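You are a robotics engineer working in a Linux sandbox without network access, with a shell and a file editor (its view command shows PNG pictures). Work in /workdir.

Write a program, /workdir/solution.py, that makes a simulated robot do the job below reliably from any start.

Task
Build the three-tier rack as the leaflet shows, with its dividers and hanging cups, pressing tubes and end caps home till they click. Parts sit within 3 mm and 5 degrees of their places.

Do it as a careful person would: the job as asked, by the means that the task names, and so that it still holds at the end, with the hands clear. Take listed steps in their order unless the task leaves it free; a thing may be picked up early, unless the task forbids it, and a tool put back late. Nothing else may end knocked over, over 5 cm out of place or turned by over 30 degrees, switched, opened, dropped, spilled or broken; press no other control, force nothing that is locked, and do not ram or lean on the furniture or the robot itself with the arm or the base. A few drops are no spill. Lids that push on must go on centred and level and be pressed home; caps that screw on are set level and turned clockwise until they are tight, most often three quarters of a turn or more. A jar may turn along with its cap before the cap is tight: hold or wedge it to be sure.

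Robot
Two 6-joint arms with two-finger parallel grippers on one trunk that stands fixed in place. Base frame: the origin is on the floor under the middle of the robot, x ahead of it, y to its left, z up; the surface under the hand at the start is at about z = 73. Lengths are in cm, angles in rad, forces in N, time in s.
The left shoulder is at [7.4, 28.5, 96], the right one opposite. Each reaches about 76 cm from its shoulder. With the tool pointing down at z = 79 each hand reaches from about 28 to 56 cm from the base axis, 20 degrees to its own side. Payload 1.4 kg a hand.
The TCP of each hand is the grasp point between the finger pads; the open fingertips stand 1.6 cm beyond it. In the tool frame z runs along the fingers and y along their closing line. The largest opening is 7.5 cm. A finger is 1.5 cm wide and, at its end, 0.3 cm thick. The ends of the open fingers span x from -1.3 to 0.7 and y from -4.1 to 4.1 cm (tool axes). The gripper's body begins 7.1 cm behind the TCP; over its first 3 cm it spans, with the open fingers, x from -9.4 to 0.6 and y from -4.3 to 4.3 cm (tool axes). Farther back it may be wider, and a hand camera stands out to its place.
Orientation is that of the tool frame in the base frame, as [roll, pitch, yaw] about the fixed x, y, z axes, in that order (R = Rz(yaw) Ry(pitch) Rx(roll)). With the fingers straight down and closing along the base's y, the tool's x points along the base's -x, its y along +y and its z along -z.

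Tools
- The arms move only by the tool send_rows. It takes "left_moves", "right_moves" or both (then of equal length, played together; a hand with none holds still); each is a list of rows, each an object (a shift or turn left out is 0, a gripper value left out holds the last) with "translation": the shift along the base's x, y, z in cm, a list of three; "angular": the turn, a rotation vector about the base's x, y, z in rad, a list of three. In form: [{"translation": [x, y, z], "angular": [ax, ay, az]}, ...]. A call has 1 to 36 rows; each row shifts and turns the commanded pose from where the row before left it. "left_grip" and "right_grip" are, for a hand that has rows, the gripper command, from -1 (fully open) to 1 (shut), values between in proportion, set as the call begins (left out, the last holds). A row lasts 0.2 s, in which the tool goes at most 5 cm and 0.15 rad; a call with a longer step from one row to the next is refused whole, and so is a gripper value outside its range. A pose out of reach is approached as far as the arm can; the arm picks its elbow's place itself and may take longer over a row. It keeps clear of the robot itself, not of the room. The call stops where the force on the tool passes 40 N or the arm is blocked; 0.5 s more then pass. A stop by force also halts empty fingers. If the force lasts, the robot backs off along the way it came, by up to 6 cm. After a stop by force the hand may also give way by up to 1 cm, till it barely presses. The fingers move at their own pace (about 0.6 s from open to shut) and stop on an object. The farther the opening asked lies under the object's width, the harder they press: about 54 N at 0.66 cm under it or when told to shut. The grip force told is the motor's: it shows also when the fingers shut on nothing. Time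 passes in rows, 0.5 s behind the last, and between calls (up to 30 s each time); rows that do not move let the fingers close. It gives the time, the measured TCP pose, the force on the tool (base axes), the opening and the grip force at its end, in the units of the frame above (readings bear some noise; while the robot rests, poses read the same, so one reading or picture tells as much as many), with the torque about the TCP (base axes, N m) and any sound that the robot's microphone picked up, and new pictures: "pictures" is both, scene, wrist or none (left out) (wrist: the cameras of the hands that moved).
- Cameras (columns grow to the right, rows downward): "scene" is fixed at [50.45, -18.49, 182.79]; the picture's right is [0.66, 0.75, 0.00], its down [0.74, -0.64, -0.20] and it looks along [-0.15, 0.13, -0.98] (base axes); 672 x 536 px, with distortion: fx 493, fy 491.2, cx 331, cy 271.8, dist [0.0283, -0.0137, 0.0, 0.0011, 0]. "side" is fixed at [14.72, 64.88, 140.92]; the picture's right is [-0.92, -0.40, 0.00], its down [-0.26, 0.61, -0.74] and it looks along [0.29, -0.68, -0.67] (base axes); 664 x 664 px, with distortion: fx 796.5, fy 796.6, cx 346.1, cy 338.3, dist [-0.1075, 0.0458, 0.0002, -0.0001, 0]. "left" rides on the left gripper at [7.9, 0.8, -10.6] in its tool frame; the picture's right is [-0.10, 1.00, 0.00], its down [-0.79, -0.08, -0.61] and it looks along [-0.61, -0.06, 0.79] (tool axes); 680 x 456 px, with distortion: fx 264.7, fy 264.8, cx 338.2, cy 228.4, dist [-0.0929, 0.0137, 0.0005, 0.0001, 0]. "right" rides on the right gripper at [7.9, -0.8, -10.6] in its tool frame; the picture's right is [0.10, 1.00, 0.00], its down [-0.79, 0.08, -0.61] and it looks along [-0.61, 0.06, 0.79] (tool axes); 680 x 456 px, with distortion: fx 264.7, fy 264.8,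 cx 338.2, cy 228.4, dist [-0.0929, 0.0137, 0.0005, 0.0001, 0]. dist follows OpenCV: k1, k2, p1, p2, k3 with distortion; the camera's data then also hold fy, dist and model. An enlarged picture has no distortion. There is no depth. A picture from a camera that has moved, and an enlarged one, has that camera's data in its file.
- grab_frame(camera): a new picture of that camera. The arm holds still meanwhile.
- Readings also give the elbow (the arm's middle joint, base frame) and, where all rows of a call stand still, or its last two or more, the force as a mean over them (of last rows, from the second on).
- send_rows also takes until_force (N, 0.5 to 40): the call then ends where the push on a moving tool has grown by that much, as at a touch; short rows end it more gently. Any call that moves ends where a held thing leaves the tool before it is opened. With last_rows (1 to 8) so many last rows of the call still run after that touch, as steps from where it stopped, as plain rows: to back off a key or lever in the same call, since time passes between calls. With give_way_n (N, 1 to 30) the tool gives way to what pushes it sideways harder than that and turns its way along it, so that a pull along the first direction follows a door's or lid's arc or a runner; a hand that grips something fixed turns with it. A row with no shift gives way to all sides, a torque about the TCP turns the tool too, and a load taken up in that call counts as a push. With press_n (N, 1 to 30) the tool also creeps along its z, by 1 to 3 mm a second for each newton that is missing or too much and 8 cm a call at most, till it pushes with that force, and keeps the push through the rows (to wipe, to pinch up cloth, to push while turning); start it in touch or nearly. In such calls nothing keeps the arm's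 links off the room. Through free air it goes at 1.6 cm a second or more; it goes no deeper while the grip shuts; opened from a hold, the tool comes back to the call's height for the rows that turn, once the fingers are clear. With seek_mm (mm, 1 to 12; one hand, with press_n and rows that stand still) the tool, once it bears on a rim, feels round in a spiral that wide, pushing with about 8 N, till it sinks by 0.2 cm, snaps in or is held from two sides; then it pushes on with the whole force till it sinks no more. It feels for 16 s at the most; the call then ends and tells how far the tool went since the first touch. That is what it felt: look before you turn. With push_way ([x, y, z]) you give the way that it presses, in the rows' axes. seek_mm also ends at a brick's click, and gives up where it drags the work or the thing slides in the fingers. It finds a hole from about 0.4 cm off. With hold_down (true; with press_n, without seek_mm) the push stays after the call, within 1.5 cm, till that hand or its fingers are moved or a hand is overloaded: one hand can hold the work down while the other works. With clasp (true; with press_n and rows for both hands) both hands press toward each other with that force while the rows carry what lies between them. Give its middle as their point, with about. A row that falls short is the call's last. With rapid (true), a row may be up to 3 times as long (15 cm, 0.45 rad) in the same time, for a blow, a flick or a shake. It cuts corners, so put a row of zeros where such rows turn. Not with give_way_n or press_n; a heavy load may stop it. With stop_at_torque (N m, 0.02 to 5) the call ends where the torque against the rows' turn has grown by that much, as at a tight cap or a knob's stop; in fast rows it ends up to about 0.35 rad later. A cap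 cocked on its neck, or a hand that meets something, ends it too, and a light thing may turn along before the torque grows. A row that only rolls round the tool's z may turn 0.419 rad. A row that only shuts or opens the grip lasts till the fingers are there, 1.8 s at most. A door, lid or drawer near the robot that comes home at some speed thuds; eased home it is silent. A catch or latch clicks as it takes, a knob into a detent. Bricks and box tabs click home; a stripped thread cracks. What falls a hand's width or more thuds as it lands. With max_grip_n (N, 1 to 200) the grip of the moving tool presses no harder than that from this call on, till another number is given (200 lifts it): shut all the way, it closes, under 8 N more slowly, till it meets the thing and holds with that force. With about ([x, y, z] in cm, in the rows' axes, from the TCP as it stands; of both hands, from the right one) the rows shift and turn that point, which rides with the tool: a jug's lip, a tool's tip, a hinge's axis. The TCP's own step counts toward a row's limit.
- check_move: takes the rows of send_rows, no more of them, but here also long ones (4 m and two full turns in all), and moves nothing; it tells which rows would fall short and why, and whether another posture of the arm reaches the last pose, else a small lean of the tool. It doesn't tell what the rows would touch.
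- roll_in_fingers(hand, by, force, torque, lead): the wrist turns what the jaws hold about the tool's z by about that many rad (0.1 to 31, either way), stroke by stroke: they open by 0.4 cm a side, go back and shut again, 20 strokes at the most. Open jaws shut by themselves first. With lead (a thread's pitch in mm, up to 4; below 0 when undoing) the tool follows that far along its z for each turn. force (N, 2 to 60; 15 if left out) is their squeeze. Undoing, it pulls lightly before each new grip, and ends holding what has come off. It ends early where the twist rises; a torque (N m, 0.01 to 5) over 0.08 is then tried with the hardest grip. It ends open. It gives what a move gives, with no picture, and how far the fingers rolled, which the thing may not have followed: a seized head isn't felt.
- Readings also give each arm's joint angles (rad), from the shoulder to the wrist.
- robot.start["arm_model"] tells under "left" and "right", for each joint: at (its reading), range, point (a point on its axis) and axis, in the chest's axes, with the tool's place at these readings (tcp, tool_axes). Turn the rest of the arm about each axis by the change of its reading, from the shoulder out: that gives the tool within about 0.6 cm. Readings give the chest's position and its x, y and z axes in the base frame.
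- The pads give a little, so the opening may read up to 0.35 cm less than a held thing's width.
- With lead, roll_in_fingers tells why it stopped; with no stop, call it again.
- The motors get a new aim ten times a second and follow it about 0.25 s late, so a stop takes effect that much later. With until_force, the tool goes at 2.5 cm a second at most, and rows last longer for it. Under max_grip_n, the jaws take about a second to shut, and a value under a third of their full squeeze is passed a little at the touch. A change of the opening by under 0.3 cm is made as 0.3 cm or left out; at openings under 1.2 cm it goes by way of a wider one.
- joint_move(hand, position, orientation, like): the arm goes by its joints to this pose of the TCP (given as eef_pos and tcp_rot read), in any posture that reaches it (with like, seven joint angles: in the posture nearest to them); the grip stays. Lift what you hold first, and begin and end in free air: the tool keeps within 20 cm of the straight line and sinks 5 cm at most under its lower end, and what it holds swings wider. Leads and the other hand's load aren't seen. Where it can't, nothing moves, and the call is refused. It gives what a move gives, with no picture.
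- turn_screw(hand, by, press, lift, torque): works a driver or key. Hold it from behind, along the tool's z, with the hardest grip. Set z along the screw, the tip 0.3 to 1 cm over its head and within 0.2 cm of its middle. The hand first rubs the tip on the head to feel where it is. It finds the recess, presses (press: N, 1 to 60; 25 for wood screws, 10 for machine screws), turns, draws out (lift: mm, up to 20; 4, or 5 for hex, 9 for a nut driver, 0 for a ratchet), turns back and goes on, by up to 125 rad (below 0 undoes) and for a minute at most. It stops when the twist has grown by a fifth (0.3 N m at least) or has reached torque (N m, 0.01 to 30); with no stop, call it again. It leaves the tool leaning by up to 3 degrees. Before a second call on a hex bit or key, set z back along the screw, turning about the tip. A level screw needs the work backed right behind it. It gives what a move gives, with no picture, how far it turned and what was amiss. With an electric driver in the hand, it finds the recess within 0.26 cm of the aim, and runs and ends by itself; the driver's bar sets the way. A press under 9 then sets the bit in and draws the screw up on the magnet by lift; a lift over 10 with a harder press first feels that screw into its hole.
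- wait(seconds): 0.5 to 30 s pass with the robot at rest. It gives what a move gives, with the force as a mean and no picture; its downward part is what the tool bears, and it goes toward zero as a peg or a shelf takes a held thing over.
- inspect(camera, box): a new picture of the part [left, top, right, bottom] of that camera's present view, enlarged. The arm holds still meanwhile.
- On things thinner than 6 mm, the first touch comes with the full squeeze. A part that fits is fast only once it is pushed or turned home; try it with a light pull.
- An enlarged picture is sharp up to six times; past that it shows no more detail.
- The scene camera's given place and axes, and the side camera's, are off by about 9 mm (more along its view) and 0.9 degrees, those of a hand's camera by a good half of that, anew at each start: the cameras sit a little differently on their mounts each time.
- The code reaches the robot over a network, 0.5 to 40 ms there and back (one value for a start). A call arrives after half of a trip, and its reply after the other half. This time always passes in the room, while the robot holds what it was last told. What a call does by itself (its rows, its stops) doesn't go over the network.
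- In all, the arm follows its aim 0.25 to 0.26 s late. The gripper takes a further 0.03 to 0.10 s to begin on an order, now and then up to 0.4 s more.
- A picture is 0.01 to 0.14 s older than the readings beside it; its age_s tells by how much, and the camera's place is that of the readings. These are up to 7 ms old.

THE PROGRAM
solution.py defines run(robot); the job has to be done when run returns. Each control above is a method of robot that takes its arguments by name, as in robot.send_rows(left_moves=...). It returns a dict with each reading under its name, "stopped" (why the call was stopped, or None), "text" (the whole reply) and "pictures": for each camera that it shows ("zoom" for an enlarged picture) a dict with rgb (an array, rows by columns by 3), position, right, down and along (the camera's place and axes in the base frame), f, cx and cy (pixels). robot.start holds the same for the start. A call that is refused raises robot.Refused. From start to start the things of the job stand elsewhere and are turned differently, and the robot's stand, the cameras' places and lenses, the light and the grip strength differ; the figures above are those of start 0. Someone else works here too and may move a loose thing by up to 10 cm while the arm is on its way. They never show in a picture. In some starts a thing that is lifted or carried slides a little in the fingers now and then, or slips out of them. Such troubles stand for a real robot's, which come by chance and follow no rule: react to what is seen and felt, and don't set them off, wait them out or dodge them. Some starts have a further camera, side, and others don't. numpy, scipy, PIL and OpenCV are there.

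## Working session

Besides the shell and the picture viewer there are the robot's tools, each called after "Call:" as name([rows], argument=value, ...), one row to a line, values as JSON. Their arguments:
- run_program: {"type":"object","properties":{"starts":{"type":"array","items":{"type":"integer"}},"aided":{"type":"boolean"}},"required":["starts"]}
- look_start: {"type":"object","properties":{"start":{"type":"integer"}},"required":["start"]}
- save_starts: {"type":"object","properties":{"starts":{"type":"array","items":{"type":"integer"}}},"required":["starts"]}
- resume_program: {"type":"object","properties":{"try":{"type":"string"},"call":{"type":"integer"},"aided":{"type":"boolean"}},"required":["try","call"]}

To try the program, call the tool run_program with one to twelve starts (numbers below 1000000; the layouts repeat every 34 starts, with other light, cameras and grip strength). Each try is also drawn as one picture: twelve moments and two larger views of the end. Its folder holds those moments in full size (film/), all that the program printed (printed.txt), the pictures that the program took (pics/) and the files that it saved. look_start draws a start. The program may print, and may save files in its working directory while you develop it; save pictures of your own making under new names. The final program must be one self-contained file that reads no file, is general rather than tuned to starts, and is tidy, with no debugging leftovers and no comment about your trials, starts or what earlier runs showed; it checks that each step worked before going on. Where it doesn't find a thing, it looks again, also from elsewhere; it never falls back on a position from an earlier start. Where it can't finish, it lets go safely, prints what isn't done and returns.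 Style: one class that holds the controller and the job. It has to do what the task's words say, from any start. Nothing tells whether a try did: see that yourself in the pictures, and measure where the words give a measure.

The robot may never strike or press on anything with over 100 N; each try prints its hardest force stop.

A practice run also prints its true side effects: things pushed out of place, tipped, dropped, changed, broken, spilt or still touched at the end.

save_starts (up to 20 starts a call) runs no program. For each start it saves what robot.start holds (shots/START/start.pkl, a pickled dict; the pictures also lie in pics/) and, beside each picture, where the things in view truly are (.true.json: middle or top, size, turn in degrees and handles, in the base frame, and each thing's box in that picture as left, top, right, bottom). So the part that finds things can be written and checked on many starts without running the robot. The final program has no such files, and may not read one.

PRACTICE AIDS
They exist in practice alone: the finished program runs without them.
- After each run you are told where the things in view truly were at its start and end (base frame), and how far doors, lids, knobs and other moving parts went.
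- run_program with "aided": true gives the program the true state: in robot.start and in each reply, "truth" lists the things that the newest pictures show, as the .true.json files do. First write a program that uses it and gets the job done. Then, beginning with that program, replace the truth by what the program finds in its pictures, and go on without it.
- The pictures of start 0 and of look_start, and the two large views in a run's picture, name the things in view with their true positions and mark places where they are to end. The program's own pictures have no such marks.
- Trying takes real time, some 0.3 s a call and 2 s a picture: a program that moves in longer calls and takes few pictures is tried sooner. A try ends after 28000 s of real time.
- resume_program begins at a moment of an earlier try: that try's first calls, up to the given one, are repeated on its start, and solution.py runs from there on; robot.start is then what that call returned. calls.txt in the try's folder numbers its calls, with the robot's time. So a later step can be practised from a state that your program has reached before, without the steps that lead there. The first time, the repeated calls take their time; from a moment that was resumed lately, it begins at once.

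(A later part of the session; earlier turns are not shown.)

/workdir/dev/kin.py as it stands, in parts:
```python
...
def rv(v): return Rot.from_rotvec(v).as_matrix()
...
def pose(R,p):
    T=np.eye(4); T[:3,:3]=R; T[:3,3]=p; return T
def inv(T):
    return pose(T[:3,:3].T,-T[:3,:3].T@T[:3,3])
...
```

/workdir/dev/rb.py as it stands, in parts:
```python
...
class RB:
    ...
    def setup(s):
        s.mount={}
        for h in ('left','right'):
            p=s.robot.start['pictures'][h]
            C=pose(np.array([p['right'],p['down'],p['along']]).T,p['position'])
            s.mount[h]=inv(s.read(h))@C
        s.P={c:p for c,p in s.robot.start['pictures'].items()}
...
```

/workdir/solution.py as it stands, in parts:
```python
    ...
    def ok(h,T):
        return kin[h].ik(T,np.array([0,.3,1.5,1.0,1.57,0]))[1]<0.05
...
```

View /workdir/dev/g.png

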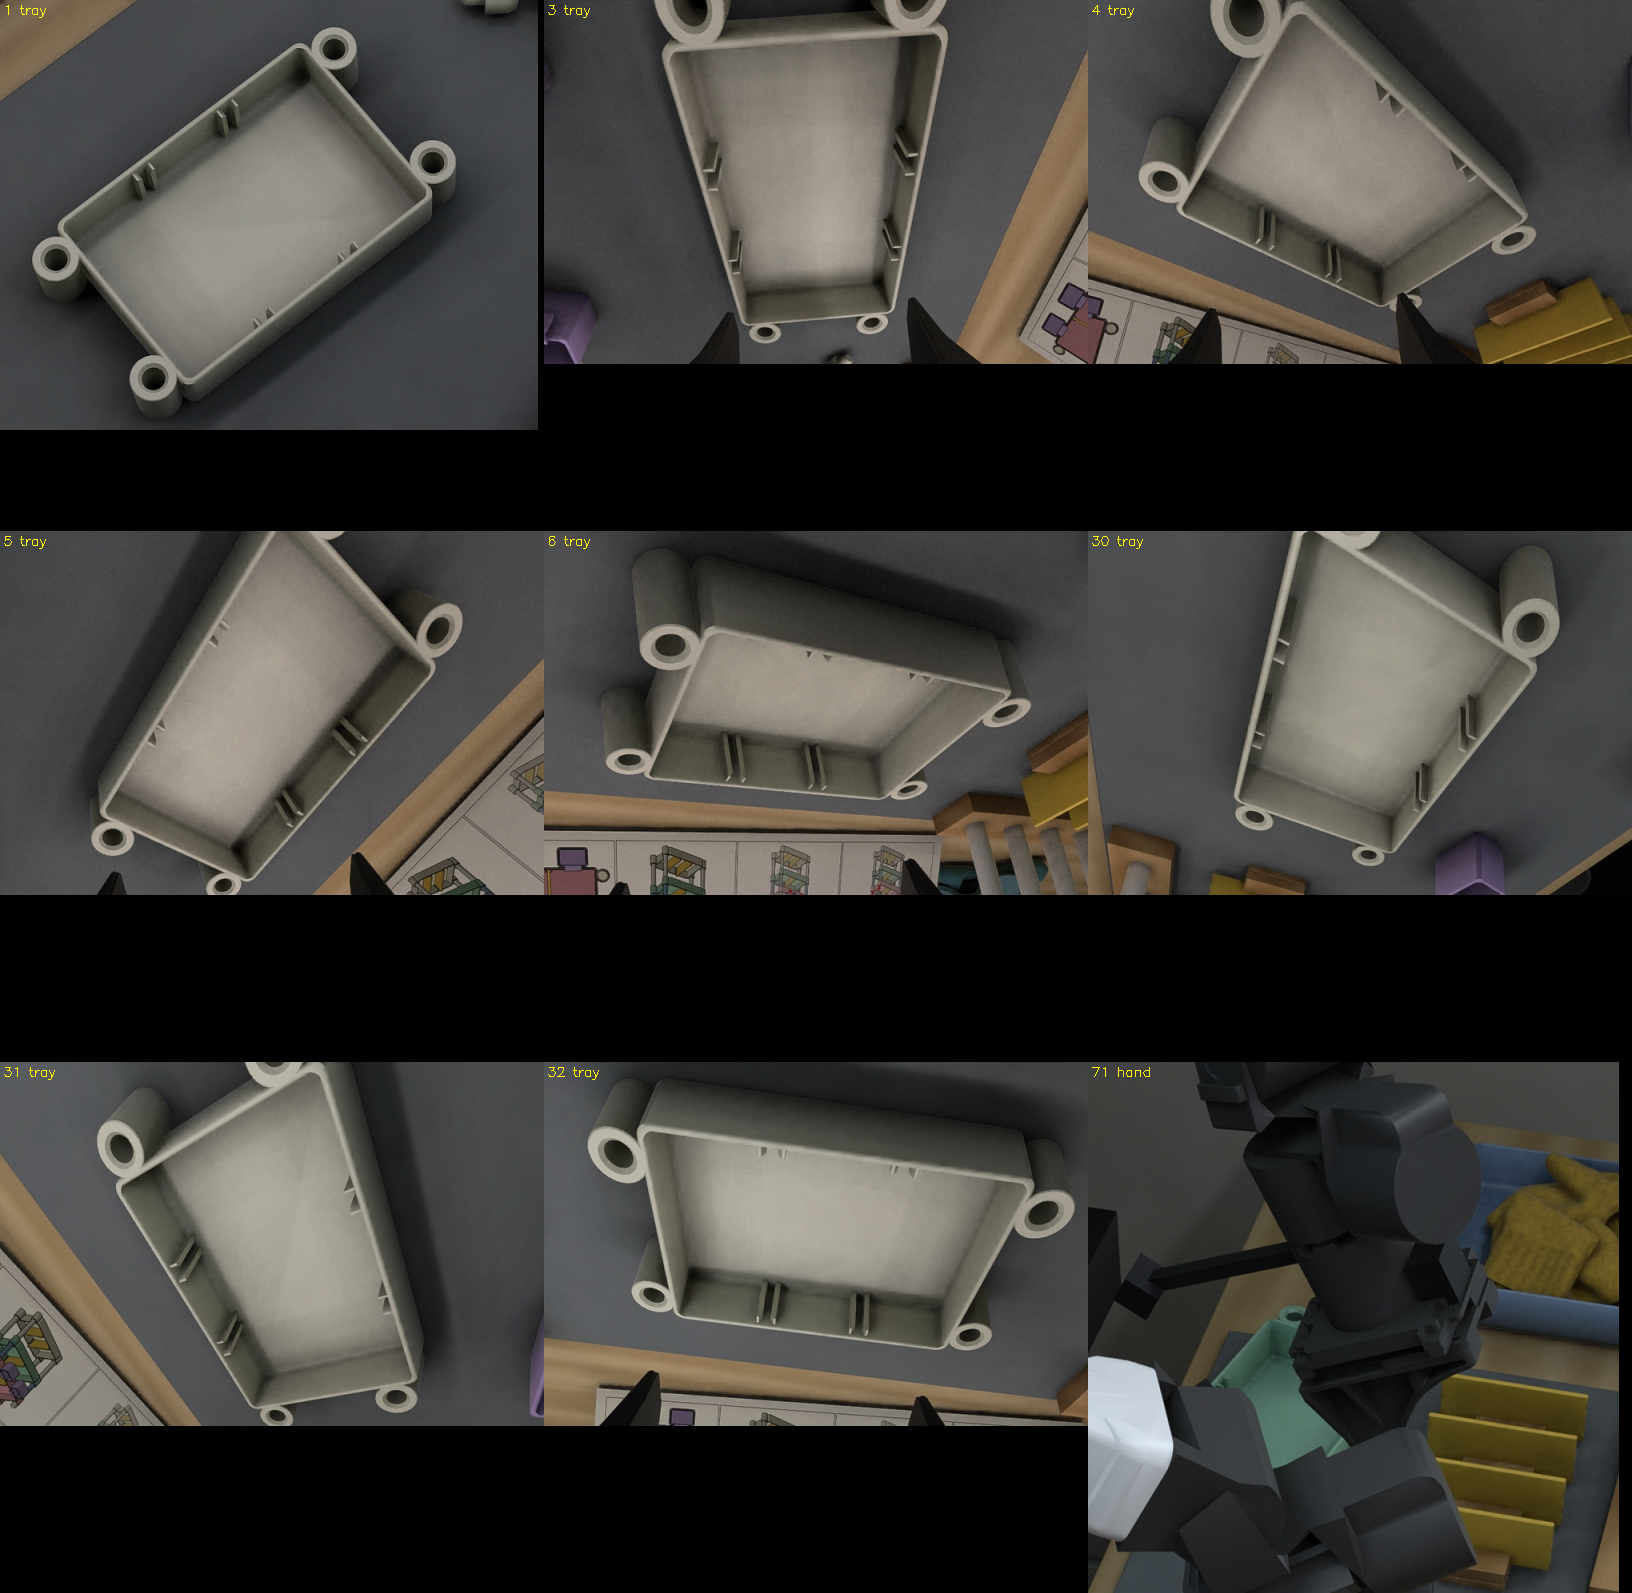

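```bash
cd /workdir; cat > dev/vis.py <<'E'
import numpy as np, cv2
from kin import *
np.set_printoptions(precision=3,suppress=True,linewidth=170)
def apply(T,P): return np.asarray(P)@T[:3,:3].T+T[:3,3]
def unit(v): return v/np.linalg.norm(v,axis=-1,keepdims=True)
class View:
    def __init__(s,p):
        s.rgb=p['rgb']; s.f=np.array([p['f'],p.get('fy',p['f'])]); s.c=np.array([p['cx'],p['cy']])-OFF
        s.dist=p.get('dist'); s.T=pose(Rot.from_matrix(np.array([p['right'],p['down'],p['along']]).T).as_matrix(),p['position'])
        s.size=np.array(s.rgb.shape[1::-1]); s._b={}
    def blur(s,sig):
        if sig not in s._b: s._b[sig]=np.log(cv2.GaussianBlur(s.rgb.astype(np.float32),(0,0),sig)+25)
        return s._b[sig]
    def px(s,X):
        u=X[...,:2]/np.maximum(X[...,2:],0.5)
        if s.dist is not None:
            k1,k2,p1,p2,_=s.dist; r2=np.minimum((u*u).sum(-1),4); x,y=u[...,0],u[...,1]; k=1+k1*r2+k2*r2*r2
            u=np.stack([x*k+2*p1*x*y+p2*(r2+2*x*x),y*k+p1*(r2+2*y*y)+2*p2*x*y],-1)
        return u*s.f+s.c
OFF=0.5
def box(lo,hi):
    return np.c_[np.r_[np.eye(3),-np.eye(3)],np.r_[hi,-np.array(lo)]]
def drum(c,r,z0,z1,n=12):
    a=np.arange(n)*2*np.pi/n; N=np.c_[np.cos(a),np.sin(a),0*a]
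    return np.r_[np.c_[N,N[:,:2]@c+r*np.cos(np.pi/n)],[[0,0,1,z1],[0,0,-1,-z0]]]
class Shape:
    def __init__(s): s.E=[]; s.sides=[]; s.solids=[]
    def line(s,pts,n1,n2,lit=0,lift=0,both=False):
        # segments; n1: face on the left (seen from outside), n2 the other
        pts=np.asarray(pts,float); A,B=pts[:-1],pts[1:]; k=len(A)
        s.E.append(np.c_[(A+B)/2,unit(B-A),np.broadcast_to(n1,(k,3)),np.broadcast_to(n2,(k,3)),np.full(k,lit),np.full(k,lift),np.full(k,both)])
    def loop(s,xy,z,facing,wall,lit=0,lift=0,both=False,slope=0):
        # xy anticlockwise; facing +1 top face/-1 bottom; wall +1 outer edge of the face, -1 inner edge
        P=np.c_[xy,np.full(len(xy),z)]; P=np.r_[P,P[:1]]
        d=unit(np.diff(P,axis=0)); out=np.c_[d[:,1],-d[:,0],0*d[:,0]]*wall
        n2=unit(out+[0,0,slope*facing])
        if facing*wall<0: P=P[::-1]; n2=n2[::-1]
        s.line(P,[0,0,facing],n2,lit,lift,both)
    def done(s): s.E=np.vstack(s.E); return s
    def edges(s,eye):
        E=s.E; v=unit(eye-E[:,:3]); a=(v*E[:,6:9]).sum(1); b=(v*E[:,9:12]).sum(1)
        keep=np.where(E[:,14]>0,(a>.05)&(b>.05),(a>.05)|(b>.05))
        P=[E[keep,:3]];D=[E[keep,3:6]];L=[(E[:,12]*(a>.1))[keep]]; H=[E[keep,13]]
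        for c,(r0,z0),(r1,z1) in s.sides:
            e=eye-[c[0],c[1],0]; rho=np.hypot(e[0],e[1]); k=(r1-r0)/(z1-z0)
            cs=(r0+k*(e[2]-z0))/rho
            if abs(cs)>.97: continue
            n=max(2,int(np.hypot(z1-z0,r1-r0)/.2)); t=(np.arange(n)+.5)/n
            for sg in(1,-1):
                an=np.arctan2(e[1],e[0])+sg*np.arccos(cs); u=np.array([np.cos(an),np.sin(an),0])
                A=np.array([c[0],c[1],z0])+r0*u; B=np.array([c[0],c[1],z1])+r1*u
                P.append(A+t[:,None]*(B-A)); D.append(np.tile(unit(B-A),(n,1))); L.append(np.zeros(n)); H.append(np.zeros(n))
        return np.vstack(P),np.vstack(D),np.concatenate(L),np.concatenate(H)
def hidden(P,eye,solids,shrink=0.04):
    h=np.zeros(len(P),bool); d=eye-P
    for S in solids:
        a=S[:,3]-shrink-P@S[:,:3].T; b=d@S[:,:3].T
        t=a/np.where(np.abs(b)<1e-9,1e-9,b)
        lo=np.where(b<0,t,0).max(1); hi=np.where(b>=0,t,1).min(1)
        h|=lo<hi
    return h
def circle(c,r,n=None):
    n=n or max(14,int(2*np.pi*r/.2)); a=np.arange(n)*2*np.pi/n
    return np.array(c)+r/np.cos(np.pi/n)*np.c_[np.cos(a),np.sin(a)]
def rrect(a,b,r,step=.3,c=(0,0)):
    P=[]
    for k,(sx,sy) in enumerate(((1,1),(-1,1),(-1,-1),(1,-1))):
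        t=k*np.pi/2+np.linspace(0,np.pi/2,4); P.append(np.array([sx*(a-r),sy*(b-r)])+r*np.c_[np.cos(t),np.sin(t)])
    Q=[]
    for k in range(4):
        A,B=P[k][-1],P[(k+1)%4][0]; n=max(2,int(round((a if k%2==0 else b)*2/step)))
        Q+= [P[k],A+(B-A)*(np.arange(1,n)/n)[:,None]]
    return np.vstack(Q)+c
def tray(g):
    s=Shape(); a,b,h,w=g['a'],g['b'],g['h'],g['w']
    s.loop(rrect(a,b,g['r']),h,1,1,1); s.loop(rrect(a-w,b-w,g['r']-w),h,1,-1,1)
    for sx in(1,-1):
        s.solids+=[box([min(sx*a,sx*(a-w)),-b+.2,0],[max(sx*a,sx*(a-w)),b-.2,h]),box([-a+.2,min(sx*b,sx*(b-w)),0],[a-.2,max(sx*b,sx*(b-w)),h])]
        for sy in(1,-1):
            c=np.array([sx*g['sx'],sy*g['sy']])
            s.loop(circle(c,g['R'],36),3.6,1,1,1)
            s.loop(circle(c,g['Rc'],24),3.6,1,-1,1,slope=1)
            s.loop(circle(c,g['Rh'],18),3.6-g['ch'],1,-1,1,lift=g['ch'])
            E=s.E[-1]; E[:,6:9]=unit(E[:,9:12]+[0,0,1]); E[:,9:12]=E[:,6:9]
            s.sides.append((c,(g['Rs'],.3),(g['Rs'],3.6))); s.solids.append(drum(c,g['R'],0,3.6))
    s.solids.append(box([-a+.2,-b+.2,0],[a-.2,b-.2,.3]))
    return s.done()
def sample(view,Tco,shape):
    eye=inv(Tco)[:3,3]; P,D,L,H=shape.edges(eye)
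    k=~hidden(P+H[:,None]*[0,0,1],eye,shape.solids)
    X=apply(Tco,P); u=view.px(X); t=view.px(X+.02*D@Tco[:3,:3].T)-u
    k&=(X[:,2]>1)&(u>4).all(1)&(u<view.size-5).all(1)
    t=unit(t[k]+1e-12); return P[k],u[k],np.c_[t[:,1],-t[:,0]],L[k]
def profile(view,u,n,R,sig):
    k=np.arange(-R-2,R+3); t=np.c_[-n[:,1],n[:,0]]; im=view.blur(sig); acc=0
    for o in(-1.5*sig,0,1.5*sig):
        m=(u[:,None]+o*t[:,None]+k[None,:,None]*n[:,None]).astype(np.float32)
        acc=acc+cv2.remap(im,m[...,0],m[...,1],cv2.INTER_LINEAR,borderMode=cv2.BORDER_REPLICATE)
    return (acc[:,2:]-acc[:,:-2])/6
def find(view,u,n,L,R,sig):
    g=profile(view,u,n,R,sig); m=np.sqrt((g*g).mean(-1)); gm=g.mean(-1)
    m=np.where((L[:,None]*gm<0),0.2*m,m)
    pk=(m[:,1:-1]>=m[:,:-2])&(m[:,1:-1]>m[:,2:]); k=np.arange(-R,R+1)
    sc=np.minimum(m[:,1:-1],.06)*pk*np.exp(-.5*(k/(.6*R))**2); i=sc.argmax(1); j=np.arange(len(u))
    a,b,c=m[j,i],m[j,i+1],m[j,i+2]
    return k[i]+np.clip(.5*(a-c)/np.minimum(a-2*b+c,-1e-6),-.5,.5),b*pk[j,i]
def shift(view,Tco,shape,R,sig=1.5):
    P,u,n,L=sample(view,Tco,shape); im=view.blur(sig).mean(-1)
    gx=cv2.Sobel(im,-1,1,0)/8; gy=cv2.Sobel(im,-1,0,1)/8
    gx,gy=[cv2.copyMakeBorder(g,R,R,R,R,0) for g in(gx,gy)]
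    S=0
    for (x,y),nn,l in zip(np.round(u).astype(int)[::2],n[::2],L[::2]):
        g=gx[y:y+2*R+1:2,x:x+2*R+1:2]*nn[0]+gy[y:y+2*R+1:2,x:x+2*R+1:2]*nn[1]
        S=S+np.clip(g if l else np.abs(g)*.5,0,.03)
    i=np.unravel_index(S.argmax(),S.shape); d=np.array([i[1],i[0]])*2-R
    c=u.mean(0); r0=np.r_[(c-view.c)/view.f,1]; r1=np.r_[(c+d-view.c)/view.f,1]
    return pose(rv(np.cross(unit(r0),unit(r1))),[0,0,0])@Tco
def fit(view,Tco,shape,sched=((12,2.),(12,2.),(8,1.5),(8,1.5),(5,1.),(4,1.),(3,.8),(3,.8))):
    for R,sig in sched:
        P,u,n,L=sample(view,Tco,shape); d,m=find(view,u,n,L,R,sig); tgt=u+d[:,None]*n
        w0=np.clip(m/.03,0,1)**2
        for it in range(3):
            X=apply(Tco,P); u=view.px(X); r=((tgt-u)*n).sum(1)
            g=np.stack([((view.px(X+1e-3*e)-u)*n).sum(1)*1e3 for e in np.eye(3)],1)@Tco[:3,:3]
            Jm=np.c_[g,np.cross(P,g)]; w=w0/(1+(r/(.15*R))**2)
            x=np.linalg.solve((Jm.T*w)@Jm+np.diag([1,1,1,100,100,100.]),(Jm.T*w)@r)
            Tco=Tco@pose(rv(x[3:]),x[:3])
    return Tco,dict(r=r,w=w,P=P,u=u,tgt=tgt,n=n,J=Jm,good=((np.abs(r)<1)&(m>.01)).mean(),rms=np.sqrt((w*r*r).sum()/w.sum()))
def draw(view,u,ok=None,sc=1):
    im=cv2.resize(view.rgb[...,::-1],None,fx=sc,fy=sc,interpolation=cv2.INTER_CUBIC)
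    for i,p in enumerate(u): cv2.circle(im,tuple(np.round(((p+.5)*sc-.5)*8).astype(int)),6,(0,255,0) if ok is None or ok[i] else (0,0,255),-1,cv2.LINE_AA,3)
    return im
E
cat > dev/f1.py <<'E'
import sys,pickle,time; sys.path.insert(0,'dev')
from vis import *
from scipy.optimize import least_squares
L=pickle.load(open('runs/006_start8/log.pkl','rb'))
g=dict(a=8,b=5.5,h=3.0,w=.25,r=.55,sx=9.0,sy=4.2,R=1.15,Rs=1.15,Rc=.8,Rh=.57,ch=.25)
W=pose(rv([0,0,-np.pi/2]),[44.9,4.9,73.6])
V=[View(e['pic']) for e in L if e['tag']=='tray']
sh=tray(g); T=[]
t=time.time()
for v in V:
    T0=shift(v,inv(v.T)@W,sh,60,3.); T1,i=fit(v,T0,sh); T.append(T1); v.i=i
print(time.time()-t,[round(v.i['good'],2) for v in V])
keys=[k for k in g]
for rnd in range(5):
    H=np.zeros((len(keys),)*2); bb=np.zeros(len(keys)); sh=tray(g); shs=[tray({**g,k:g[k]+1e-3}) for k in keys]
    for j,v in enumerate(V):
        T[j],i=fit(v,T[j],sh,((5,1.),(3,.8),(3,.8))); v.i=i
        if i['good']<.4: continue
        eye=inv(T[j])[:3,3]; P0=sh.edges(eye)[0]
        from scipy.spatial import cKDTree
        idx=cKDTree(P0).query(i['P'])[1]; G=[]
        for s2 in shs:
            P2=s2.edges(eye)[0]; P2=P2[cKDTree(P2).query(P0[idx])[1]]; dP=P2-P0[idx]; dP[np.linalg.norm(dP,axis=1)>5e-3]=0
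            G.append((dP*1e3*i['J'][:,:3]).sum(1))
        G=np.array(G).T; Jm=i['J']; w=i['w']
        G=G-Jm@np.linalg.solve((Jm.T*w)@Jm,(Jm.T*w)@G)
        H+=(G.T*w)@G; bb+=(G.T*w)@i['r']
    H[keys.index('sx'),keys.index('sx')]+=1e12
    d=np.linalg.solve(H+np.eye(len(keys)),bb)
    for k,x in zip(keys,d): g[k]+=x
    print({k:round(float(x),3) for k,x in g.items()},np.mean([v.i['rms'] for v in V]))
print([round(float(v.i['good']),2) for v in V])
pickle.dump((g,T),open('dev/f1.pkl','wb'))
ims=[draw(V[k],V[k].i['u'],np.abs(V[k].i['r'])<1,1.3) for k in(2,5)]
cv2.imwrite('dev/g.png',np.hstack(ims))
E
python3 dev/f1.py
```

```text
3.0505802631378174 [np.float64(0.55), np.float64(0.5), np.float64(0.54), np.float64(0.32), np.float64(0.4), np.float64(0.23), np.float64(0.23), np.float64(0.49), np.float64(0.46), np.float64(0.37), np.float64(0.3), np.float64(0.45), np.float64(0.34), np.float64(0.47), np.float64(0.45), np.float64(0.35), np.float64(0.41), np.float64(0.41), np.float64(0.37), np.float64(0.44), np.float64(0.4), np.float64(0.4), np.float64(0.4), np.float64(0.45), np.float64(0.23), np.float64(0.35), np.float64(0.2), np.float64(0.22), np.float64(0.21), np.float64(0.19), np.float64(0.24), np.float64(0.22), np.float64(0.33), np.float64(0.19), np.float64(0.22), np.float64(0.2), np.float64(0.21), np.float64(0.22), np.float64(0.24), np.float64(0.23), np.float64(0.24), np.float64(0.3), np.float64(0.23), np.float64(0.18), np.float64(0.31), np.float64(0.19)]
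{'a': 8.002, 'b': 5.504, 'h': 3.008, 'w': 0.253, 'r': 0.552, 'sx': 9.0, 'sy': 4.199, 'R': 1.15, 'Rs': 1.15, 'Rc': 0.799, 'Rh': 0.569, 'ch': 0.244} 0.5947188664037838
{'a': 8.004, 'b': 5.508, 'h': 3.015, 'w': 0.255, 'r': 0.555, 'sx': 9.0, 'sy': 4.199, 'R': 1.15, 'Rs': 1.149, 'Rc': 0.798, 'Rh': 0.569, 'ch': 0.24} 0.5884003940047058
{'a': 8.005, 'b': 5.509, 'h': 3.023, 'w': 0.255, 'r': 0.556, 'sx': 9.0, 'sy': 4.198, 'R': 1.15, 'Rs': 1.149, 'Rc': 0.796, 'Rh': 0.568, 'ch': 0.234} 0.5817564862867455
{'a': 8.007, 'b': 5.51, 'h': 3.032, 'w': 0.256, 'r': 0.555, 'sx': 9.0, 'sy': 4.196, 'R': 1.151, 'Rs': 1.15, 'Rc': 0.793, 'Rh': 0.567, 'ch': 0.231} 0.5761018401786394
{'a': 8.008, 'b': 5.511, 'h': 3.039, 'w': 0.256, 'r': 0.557, 'sx': 9.0, 'sy': 4.194, 'R': 1.152, 'Rs': 1.149, 'Rc': 0.791, 'Rh': 0.566, 'ch': 0.228} 0.5737293153411062
[0.61, 0.51, 0.56, 0.37, 0.64, 0.23, 0.37, 0.49, 0.46, 0.48, 0.35, 0.45, 0.33, 0.49, 0.45, 0.36, 0.41, 0.41, 0.38, 0.45, 0.42, 0.48, 0.44, 0.46, 0.26, 0.35, 0.23, 0.23, 0.22, 0.2, 0.25, 0.22, 0.35, 0.21, 0.22, 0.22, 0.22, 0.23, 0.24, 0.23, 0.25, 0.3, 0.24, 0.15, 0.33, 0.19]
```

View /workdir/dev/g.png

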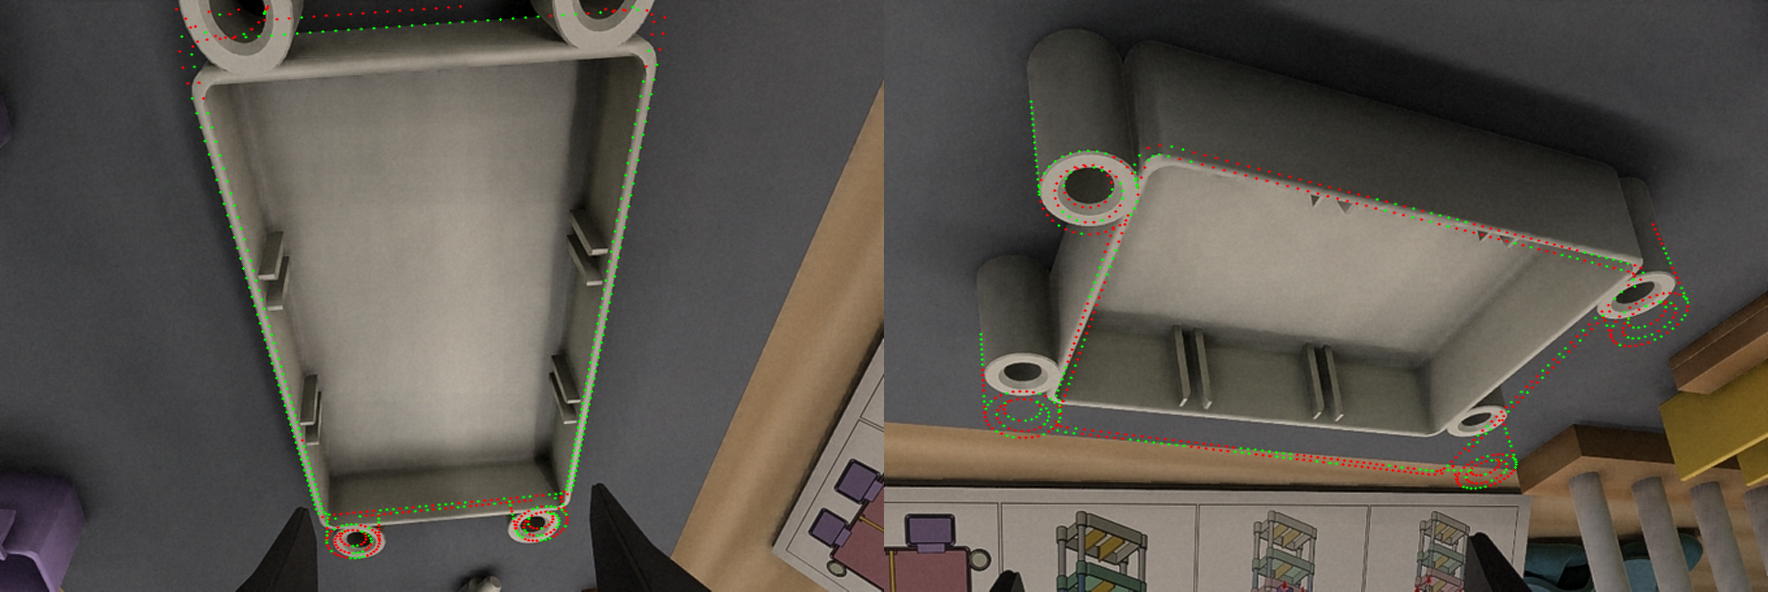

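```bash
cd /workdir; cat > dev/f2.py <<'E'
import sys,pickle,time; sys.path.insert(0,'dev')
from vis import *
L=pickle.load(open('runs/006_start8/log.pkl','rb'))
g=dict(a=8,b=5.5,h=3.0,w=.25,r=.55,sx=9.0,sy=4.2,R=1.15,Rs=1.15,Rc=.8,Rh=.57,ch=.25)
W=pose(rv([0,0,-np.pi/2]),[44.9,4.9,73.6])
V=[View(e['pic']) for e in L if e['tag']=='tray']
sh=tray(g); ims=[]
for k in (0,1):
    v=V[k]; T0=shift(v,inv(v.T)@W,sh,60,3.); T1,i=fit(v,T0,sh); print(v.T@T1)
    ims.append(draw(v,i['u'],np.abs(i['r'])<1,1.4)[:750,:920])
cv2.imwrite('dev/g.png',np.hstack(ims))
E
python3 dev/f2.py
```

```text
[[-0.005  1.    -0.012 45.524]
 [-1.    -0.005  0.02   5.881]
 [ 0.02   0.012  1.    75.305]
 [ 0.     0.     0.     1.   ]]
[[ 0.002  1.     0.013 42.94 ]
 [-1.     0.002  0.003  4.981]
 [ 0.003 -0.013  1.    72.691]
 [ 0.     0.     0.     1.   ]]
```

View /workdir/dev/g.png

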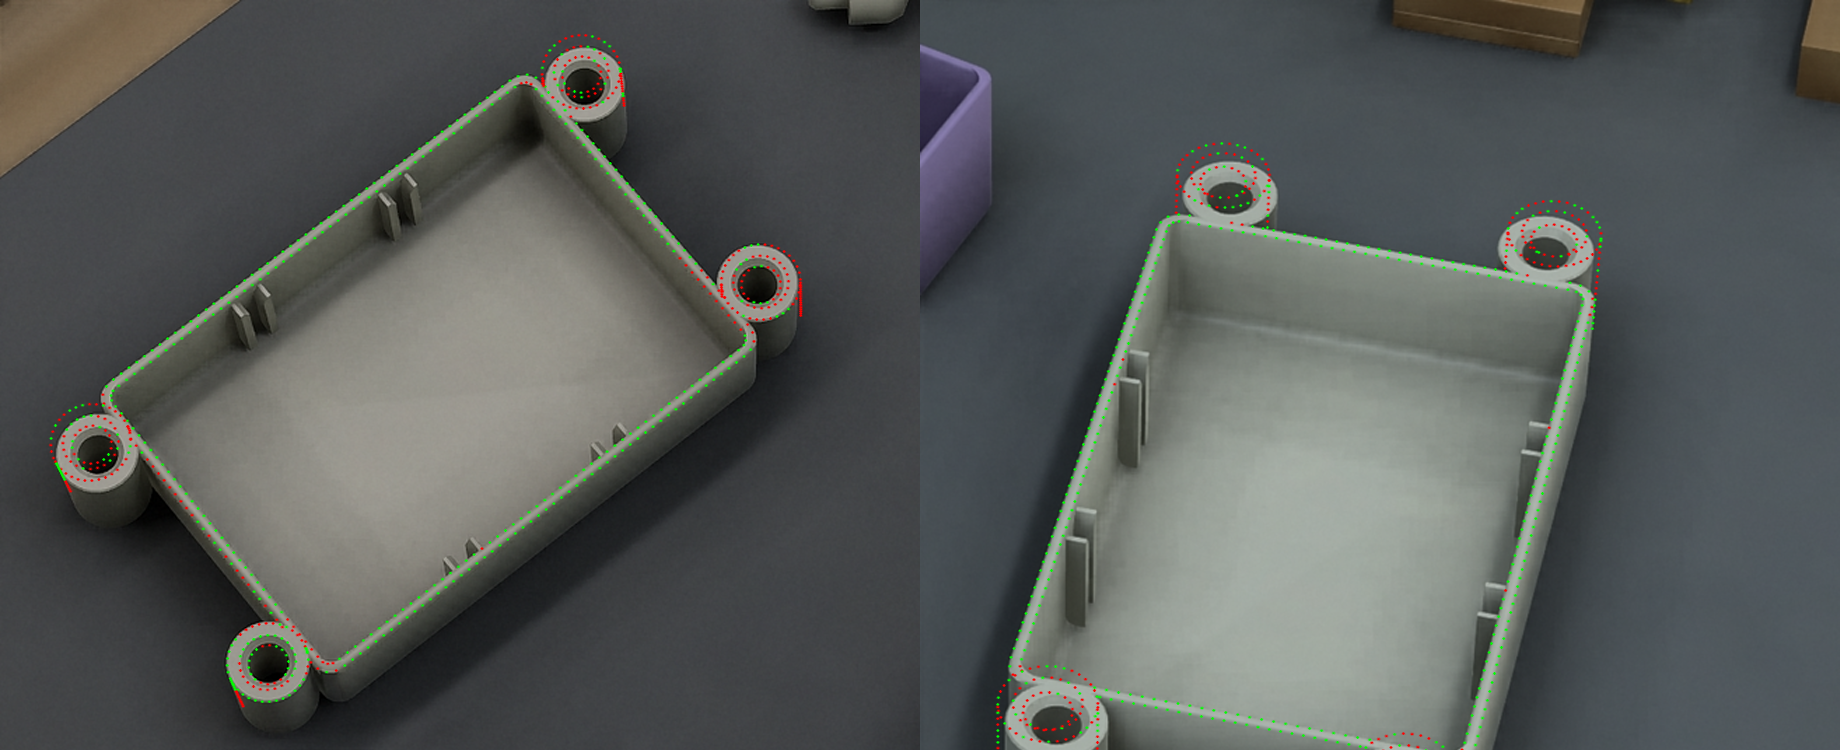

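```bash
cd /workdir; cat >> dev/vis.py <<'E'
def maps(view,sub,spread):
    im=cv2.resize(view.blur(max(1.,sub*.5)),None,fx=1/sub,fy=1/sub,interpolation=cv2.INTER_AREA).mean(-1)
    gx=cv2.Sobel(im,-1,1,0)/8; gy=cv2.Sobel(im,-1,0,1)/8; m=np.hypot(gx,gy)+1e-6; s=m/(m+.02); M=[]
    for k in range(16):
        c=np.clip((gx*np.cos(k*np.pi/8)+gy*np.sin(k*np.pi/8))/m,0,1); M.append((s*c**8).astype(np.float32))
    M+=[np.maximum(M[k],M[k+8]) for k in range(8)]
    K=cv2.getStructuringElement(cv2.MORPH_ELLIPSE,(2*spread+1,)*2)
    return np.stack([cv2.GaussianBlur(cv2.dilate(a,K),(0,0),max(.6,spread*.7)) for a in M])
def search(view,Tco,shape,sig,rng=np.random.default_rng(0),N=1500):
    # sig: twist of the camera
    P,u,n,L=sample(view,Tco,shape); k=rng.permutation(len(P))[:160]; X=apply(Tco,P[k]); n=n[k]; L=L[k]
    b=np.round(np.arctan2(n[:,1],n[:,0])*8/np.pi).astype(int); b=np.where(L>0,b%16,16+b%8)
    x=rng.normal(size=(4*N,6))*sig
    for sub,sp in((4,3),(4,2),(4,1),(2,1),(2,1)):
        M=maps(view,sub,sp); R=Rot.from_rotvec(x[:,3:]).as_matrix()
        U=np.round((view.px(X@R.transpose(0,2,1)+x[:,None,:3])+.5)/sub-.5).astype(int)
        S=M[b,np.clip(U[...,1],0,M.shape[1]-1),np.clip(U[...,0],0,M.shape[2]-1)].mean(1)
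        e=x[np.argsort(-S)[:25]]; C=np.cov(e.T)*.5+np.diag((sig*.02)**2)
        x=np.r_[e,e[rng.integers(0,10,N)]+rng.multivariate_normal(np.zeros(6),C,N)]
    return pose(rv(x[0,3:]),x[0,:3])@Tco
E
sed -i 's/h=3.0,w=.25,r=.55,sx=9.0,sy=4.2/h=3.55,w=.25,r=.55,sx=9.0,sy=4.0/; s/T0=shift(v,inv(v.T)@W,sh,60,3.)/T0=search(v,inv(v.T)@W,sh,np.r_[.7,.7,.7,.04,.04,.04]) if v.f[0]<2000 else shift(v,inv(v.T)@W,sh,60,3.)/; s/\[round(v.i/[round(float(1)*v.i/' dev/f1.py; sed -i 's/print(time.time()-t.*/print(time.time()-t,np.array([v.i["good"] for v in V]))/' dev/f1.py; python3 dev/f1.py
```

```text
7.427668809890747 [0.813 0.677 0.795 0.778 0.817 0.791 0.755 0.764 0.733 0.744 0.779 0.711 0.688 0.749 0.705 0.755 0.803 0.788 0.788 0.726 0.796 0.749 0.804 0.715 0.786 0.756 0.813 0.779
 0.782 0.76  0.755 0.772 0.849 0.804 0.812 0.805 0.715 0.775 0.835 0.772 0.746 0.759 0.769 0.799 0.702 0.741]
{'a': 8.013, 'b': 5.502, 'h': 3.563, 'w': 0.252, 'r': 0.559, 'sx': 9.0, 'sy': 4.01, 'R': 1.16, 'Rs': 1.166, 'Rc': 0.77, 'Rh': 0.569, 'ch': 0.2} 0.37385304730060887
{'a': 8.019, 'b': 5.504, 'h': 3.567, 'w': 0.252, 'r': 0.569, 'sx': 9.0, 'sy': 4.015, 'R': 1.166, 'Rs': 1.177, 'Rc': 0.764, 'Rh': 0.571, 'ch': 0.184} 0.312499281316972
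{'a': 8.022, 'b': 5.506, 'h': 3.57, 'w': 0.253, 'r': 0.577, 'sx': 9.0, 'sy': 4.018, 'R': 1.17, 'Rs': 1.183, 'Rc': 0.763, 'Rh': 0.571, 'ch': 0.178} 0.2927489750800986
{'a': 8.023, 'b': 5.507, 'h': 3.573, 'w': 0.253, 'r': 0.581, 'sx': 9.0, 'sy': 4.019, 'R': 1.174, 'Rs': 1.186, 'Rc': 0.763, 'Rh': 0.571, 'ch': 0.174} 0.28741019253390415
{'a': 8.024, 'b': 5.507, 'h': 3.575, 'w': 0.253, 'r': 0.584, 'sx': 9.0, 'sy': 4.019, 'R': 1.176, 'Rs': 1.187, 'Rc': 0.764, 'Rh': 0.571, 'ch': 0.171} 0.2857559196790207
[0.89, 0.85, 0.88, 0.83, 0.88, 0.84, 0.84, 0.86, 0.76, 0.77, 0.86, 0.86, 0.74, 0.83, 0.87, 0.86, 0.88, 0.84, 0.85, 0.88, 0.87, 0.82, 0.89, 0.86, 0.87, 0.81, 0.88, 0.86, 0.87, 0.86, 0.85, 0.84, 0.87, 0.89, 0.89, 0.87, 0.82, 0.84, 0.89, 0.85, 0.86, 0.83, 0.85, 0.88, 0.84, 0.85]
```

```bash
cd /workdir; cat > dev/f3.py <<'E'
import sys,pickle,time; sys.path.insert(0,'dev')
from vis import *
from scipy.optimize import least_squares
L=[e for e in pickle.load(open('runs/006_start8/log.pkl','rb')) if e['tag']=='tray']
st=pickle.load(open('shots/8/start.pkl','rb'))
g=dict(a=8,b=5.5,h=3.57,w=.25,r=.6,sx=8.975,sy=4.0,R=1.175,Rs=1.18,Rc=.765,Rh=.57,ch=.18); sh=tray(g)
_,T=pickle.load(open('dev/f1.pkl','rb'))
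W=pose(rv([0,0,-np.pi/2]),[44.9,4.9,73.6])
D={'left':[],'right':[]}
for e,t in zip(L,T):
    if e['cam'] not in D: continue
    v=View(e['pic']); t,i=fit(v,t,sh,((3,.8),(3,.8))); h=e['cam']
    Tr=pose(Rot.from_euler('xyz',e['r'][h+'_tcp_rot']).as_matrix(),e['r'][h+'_eef_pos'])
    D[h].append((np.array(e['r'][h+'_joint angles'])[J],Tr,v.T,t))
pickle.dump(D,open('dev/f3.pkl','wb'))
def tw(x): return pose(rv(x[3:]),x[:3])
for h in D:
    k=Kin(st['arm_model'][h],np.array([0,0,96.]))
    M=inv(D[h][0][1])@D[h][0][2]
    print(h,'FK-vs-read',np.abs([k.fk(q)[:3,3]-Tr[:3,3] for q,Tr,C,t in D[h]]).max(0), 'mount var',np.ptp([(inv(Tr)@C)[:3,3] for q,Tr,C,t in D[h]],axis=0))
    for q,Tr,C,t in D[h]:
        Tt=W@inv(t)@inv(M); F,Jc,_=k.fk(q,True); e=np.r_[Tt[:3,3]-Tr[:3,3],lg(Tt[:3,:3]@Tr[:3,:3].T)]
        print(q.round(2),'dp',e[:3].round(2),'drot',np.degrees(e[3:]).round(1),'dq',np.degrees(np.linalg.solve(Jc,e)).round(1))
    def res(x):
        R=[]
        for q,Tr,C,t in D[h]:
            P=k.fk(q+x[:6])@inv(k.fk(q))@C@tw(x[6:12])@inv(M); Tt=W@tw(np.r_[x[12:14],0,0,0,x[14]])@inv(t)@inv(M)
            R.append(np.r_[Tt[:3,3]-P[:3,3],lg(Tt[:3,:3]@P[:3,:3].T)*10])
        return np.r_[np.ravel(R),x[:6]*1,x[6:9]*.1,x[9:12]*5,x[12:14]*1,x[14]*5]
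    r=least_squares(res,np.zeros(15)); print('dq',np.degrees(r.x[:6]),'mount',r.x[6:9],np.degrees(r.x[9:12]),r.x[12:]); R=r.fun[:-15].reshape(-1,6); R[:,3:]*=5.73; print('rms',R.std(0))
E
python3 dev/f3.py
```

```text
left FK-vs-read [0.049 0.068 0.068] mount var [0.181 0.256 0.126]
[ 0.58  0.72  1.34  0.9   1.38 -0.9 ] dp [-0.18  0.9   0.48] drot [ 1.8 -1.5 -0.7] dq [ 0.1 -2.   2.3 -0.4  2.2 -1.1]
[0.66 0.86 1.08 1.11 1.93 1.4 ] dp [-0.46 -0.94  0.31] drot [ 1.3 -1.2 -0.8] dq [ 1.9  0.4 -1.3  1.1  1.9  0.9]
[ 0.74  0.73  1.16  1.11  1.74 -0.09] dp [-0.78  0.2   0.47] drot [ 1.7 -1.4 -0.7] dq [ 1.3 -2.   2.6 -0.4  2.3  0.3]
[0.98 0.77 1.12 1.26 2.2  1.46] dp [-0.65 -0.95 -0.03] drot [ 1.4 -1.3 -0.8] dq [ 2.   1.9 -2.7  2.2  1.9  1.5]
[0.91 0.64 1.18 1.28 2.07 1.19] dp [-0.89 -0.96  0.12] drot [ 1.3 -1.4 -1. ] dq [ 2.5  0.8 -1.3  1.4  2.   1.6]
[ 0.61  0.59  1.56  0.82  1.34 -1.07] dp [-0.09  0.82  0.45] drot [ 1.8 -1.6 -0.9] dq [ 0.1 -1.7  1.6  0.   2.3 -1.2]
[ 0.7   0.81  1.16  1.07  1.71 -0.83] dp [-0.29  0.6   0.75] drot [ 1.6 -1.4 -0.9] dq [ 0.4 -2.2  2.6 -0.6  2.  -0.8]
[ 0.56  0.94  0.98  1.2   1.49 -0.56] dp [-0.38  0.62  0.56] drot [ 1.5 -1.4 -1.1] dq [ 0.4 -2.8  3.9 -1.4  2.  -0.8]
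[0.76 0.48 1.46 1.02 2.   1.27] dp [-0.74 -0.91  0.25] drot [ 1.4 -1.3 -0.9] dq [ 2.4  0.3 -0.7  1.1  2.2  1.3]
[ 0.43  0.47  1.66  0.67  1.22 -1.09] dp [-0.3   0.85  0.27] drot [ 2.  -1.3 -0.6] dq [-0.  -1.7  1.7  0.1  2.  -1.5]
[ 0.57  0.91  0.98  1.35  1.43 -1.43] dp [0.49 0.65 0.65] drot [ 1.5 -1.6 -1.2] dq [-0.2 -0.8  0.   0.4  2.2 -1.2]
[0.53 0.68 1.3  1.03 1.59 1.08] dp [-0.6  -0.64  0.45] drot [ 1.4 -1.3 -0.9] dq [ 1.8 -1.   0.4  0.2  1.9  0.6]
[ 0.32  0.79  1.09  1.18  1.17 -0.82] dp [-0.49  0.66  0.36] drot [ 1.8 -1.2 -1.1] dq [ 0.2 -2.4  3.1 -0.9  2.  -1.1]
[ 0.37  0.11  2.06  0.41  1.34 -0.18] dp [-0.99  0.48  0.16] drot [ 1.8 -1.1 -0.2] dq [ 0.8 -2.7  2.5 -0.   2.1 -0.5]
[0.65 0.52 1.28 1.07 1.7  0.94] dp [-0.84 -0.57  0.37] drot [ 1.4 -1.4 -0.7] dq [ 2.1 -1.1  0.7  0.1  2.2  0.8]
[ 0.58  0.28  2.    0.38  1.41 -0.3 ] dp [-0.86  0.56  0.25] drot [ 1.9 -1.4 -0.5] dq [ 1.1 -2.4  2.4 -0.1  2.4 -0.6]
[0.39 0.47 1.56 0.72 1.38 0.15] dp [-1.08 -0.05  0.38] drot [ 1.8 -1.2 -0.7] dq [ 1.4 -2.7  2.9 -0.7  2.2 -0.1]
[ 0.33  0.74  0.97  1.38  1.24 -0.96] dp [-0.35  0.77  0.44] drot [ 1.7 -1.2 -1.1] dq [ 0.  -2.3  2.7 -0.7  2.  -1.2]
[ 0.66  0.45  1.52  0.96  1.48 -1.31] dp [0.07 0.79 0.59] drot [ 1.7 -1.6 -0.8] dq [-0.  -1.3  0.9  0.4  2.1 -1.3]
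[0.51 0.14 2.2  0.18 1.51 0.28] dp [-1.11 -0.04  0.16] drot [ 1.8 -1.2 -0.4] dq [ 2.  -2.3  2.1 -0.   2.7  0.1]
[0.53 1.   0.66 1.45 1.68 1.03] dp [-0.66 -0.89  0.48] drot [ 1.1 -1.2 -1.3] dq [ 1.9 -1.   0.7 -0.1  1.6  0.5]
[ 0.39  0.57  1.5   0.8   1.08 -1.13] dp [-0.25  0.86  0.08] drot [ 1.9 -1.3 -0.8] dq [-0.1 -1.5  1.8 -0.   1.9 -1.6]
dq [ 0.82  -0.074  0.344 -0.579  1.732 -1.027] mount [-0.231 -0.074 -1.074] [0.29  0.002 0.071] [ 0.037  0.069 -0.011]
rms [0.065 0.069 0.093 0.129 0.134 0.132]
right FK-vs-read [0.059 0.058 0.06 ] mount var [0.155 0.259 0.156]
[0.72 0.74 1.09 1.21 1.64 1.48] dp [ 0.21  0.26 -0.39] drot [-3.3 -1.7  4.8] dq [ 1.3  2.8 -4.4  2.3  3.3 -3.9]
[ 0.48  0.9   0.72  1.51  0.96 -1.41] dp [-0.32 -0.14 -0.6 ] drot [-2.1 -3.2  4.2] dq [ 1.2 -2.   4.3 -1.9  3.2 -3.8]
[ 0.81  0.48  1.42  0.76  1.75 -0.13] dp [-0.08 -0.08 -0.2 ] drot [-4.7 -2.2  3.2] dq [ 1.6  0.9 -0.7  1.   3.6 -3.7]
[0.83 0.7  1.21 0.96 1.85 0.86] dp [ 0.08  0.23 -0.24] drot [-4.5 -1.6  4. ] dq [ 1.5  2.5 -3.7  2.4  3.3 -3.7]
[0.75 0.54 1.64 0.56 1.76 0.78] dp [-0.01  0.28 -0.38] drot [-4.7 -1.6  3.8] dq [ 1.8  2.  -2.7  2.   3.4 -3.7]
[0.76 0.75 1.13 1.12 1.75 1.03] dp [ 0.2   0.19 -0.26] drot [-3.7 -1.3  4.5] dq [ 1.3  2.7 -4.2  2.5  3.1 -3.7]
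[ 0.55  0.31  1.71  0.54  1.31 -0.47] dp [-0.22  0.06 -0.45] drot [-4.4 -2.7  2.8] dq [ 2.   0.2  0.1  0.6  3.8 -3.7]
[0.9  0.43 1.47 0.82 1.8  0.36] dp [-0.01  0.01 -0.28] drot [-4.6 -2.3  3.6] dq [ 1.6  1.5 -1.5  1.3  3.4 -3.7]
[ 0.71  1.    0.69  1.13  1.44 -0.72] dp [-0.21 -0.05 -0.25] drot [-3.8 -2.6  3.9] dq [ 1.5 -0.1  0.7  0.3  3.6 -3.8]
[0.68 0.95 0.88 1.02 1.43 0.39] dp [-0.26  0.33 -0.51] drot [-3.9 -2.4  4.2] dq [ 1.9  2.3 -3.9  2.7  3.7 -3.6]
[0.63 0.85 0.8  1.22 1.57 1.22] dp [-0.06  0.45 -0.44] drot [-3.9 -1.8  4.3] dq [ 1.6  3.5 -6.   3.4  3.3 -3.7]
[ 0.71  0.69  1.13  1.04  1.51 -0.36] dp [-0.1  -0.15 -0.26] drot [-3.9 -2.1  3.9] dq [ 1.5  0.6 -0.5  1.   3.5 -3.5]
[0.78 0.96 0.87 1.13 1.76 0.89] dp [-0.02  0.32 -0.39] drot [-4.  -1.3  4.6] dq [ 1.5  3.5 -5.8  3.5  3.2 -3.7]
[0.8  0.42 1.69 0.43 1.68 0.26] dp [-0.06  0.04 -0.42] drot [-4.8 -2.5  2.8] dq [ 1.7  1.3 -1.4  1.4  3.6 -3.8]
[ 0.74  0.58  1.19  0.99  1.44 -0.41] dp [-0.22 -0.03 -0.32] drot [-4.  -2.8  3.8] dq [ 1.8  0.4 -0.2  0.9  3.7 -3.7]
[1.04 0.6  1.38 0.88 2.28 1.02] dp [ 0.29  0.18 -0.1 ] drot [-5.4 -1.2  3. ] dq [ 1.   2.8 -3.5  2.1  3.1 -4. ]
[ 0.52  0.78  1.23  0.78  1.12 -0.61] dp [-0.24  0.11 -0.45] drot [-3.6 -3.   3.6] dq [ 1.6  0.1 -0.1  0.8  3.6 -3.8]
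[ 0.68  0.91  1.04  0.94  1.4  -0.97] dp [-0.03 -0.24 -0.24] drot [-3.4 -2.3  4.1] dq [ 1.1  0.1  0.4  0.5  3.2 -4. ]
[0.83 0.73 0.93 1.16 1.85 1.03] dp [ 0.09  0.25 -0.28] drot [-4.5 -1.7  3.9] dq [ 1.4  3.1 -4.8  2.8  3.3 -3.8]
[0.67 1.   0.7  1.2  1.56 0.46] dp [-0.16  0.32 -0.29] drot [-4.  -1.9  4.3] dq [ 1.8  3.1 -5.7  3.6  3.6 -3.4]
[ 0.51  0.79  1.13  0.95  1.09 -1.09] dp [-0.15 -0.07 -0.53] drot [-3.3 -2.9  3.8] dq [ 1.3 -0.   0.6  0.4  3.5 -4. ]
[0.78 1.11 0.44 1.48 1.83 1.23] dp [-0.26 -0.16 -1.03] drot [-4.9 -0.1  4.6] dq [  1.2   8.1 -13.8   8.    3.1  -3.9]
dq [ 1.008  0.489 -0.813  1.104  3.042 -3.762] mount [ 0.472 -0.19   0.128] [ 0.228  0.17  -0.394] [ 0.165 -0.185 -0.001]
rms [0.096 0.102 0.14  0.194 0.262 0.105]
```

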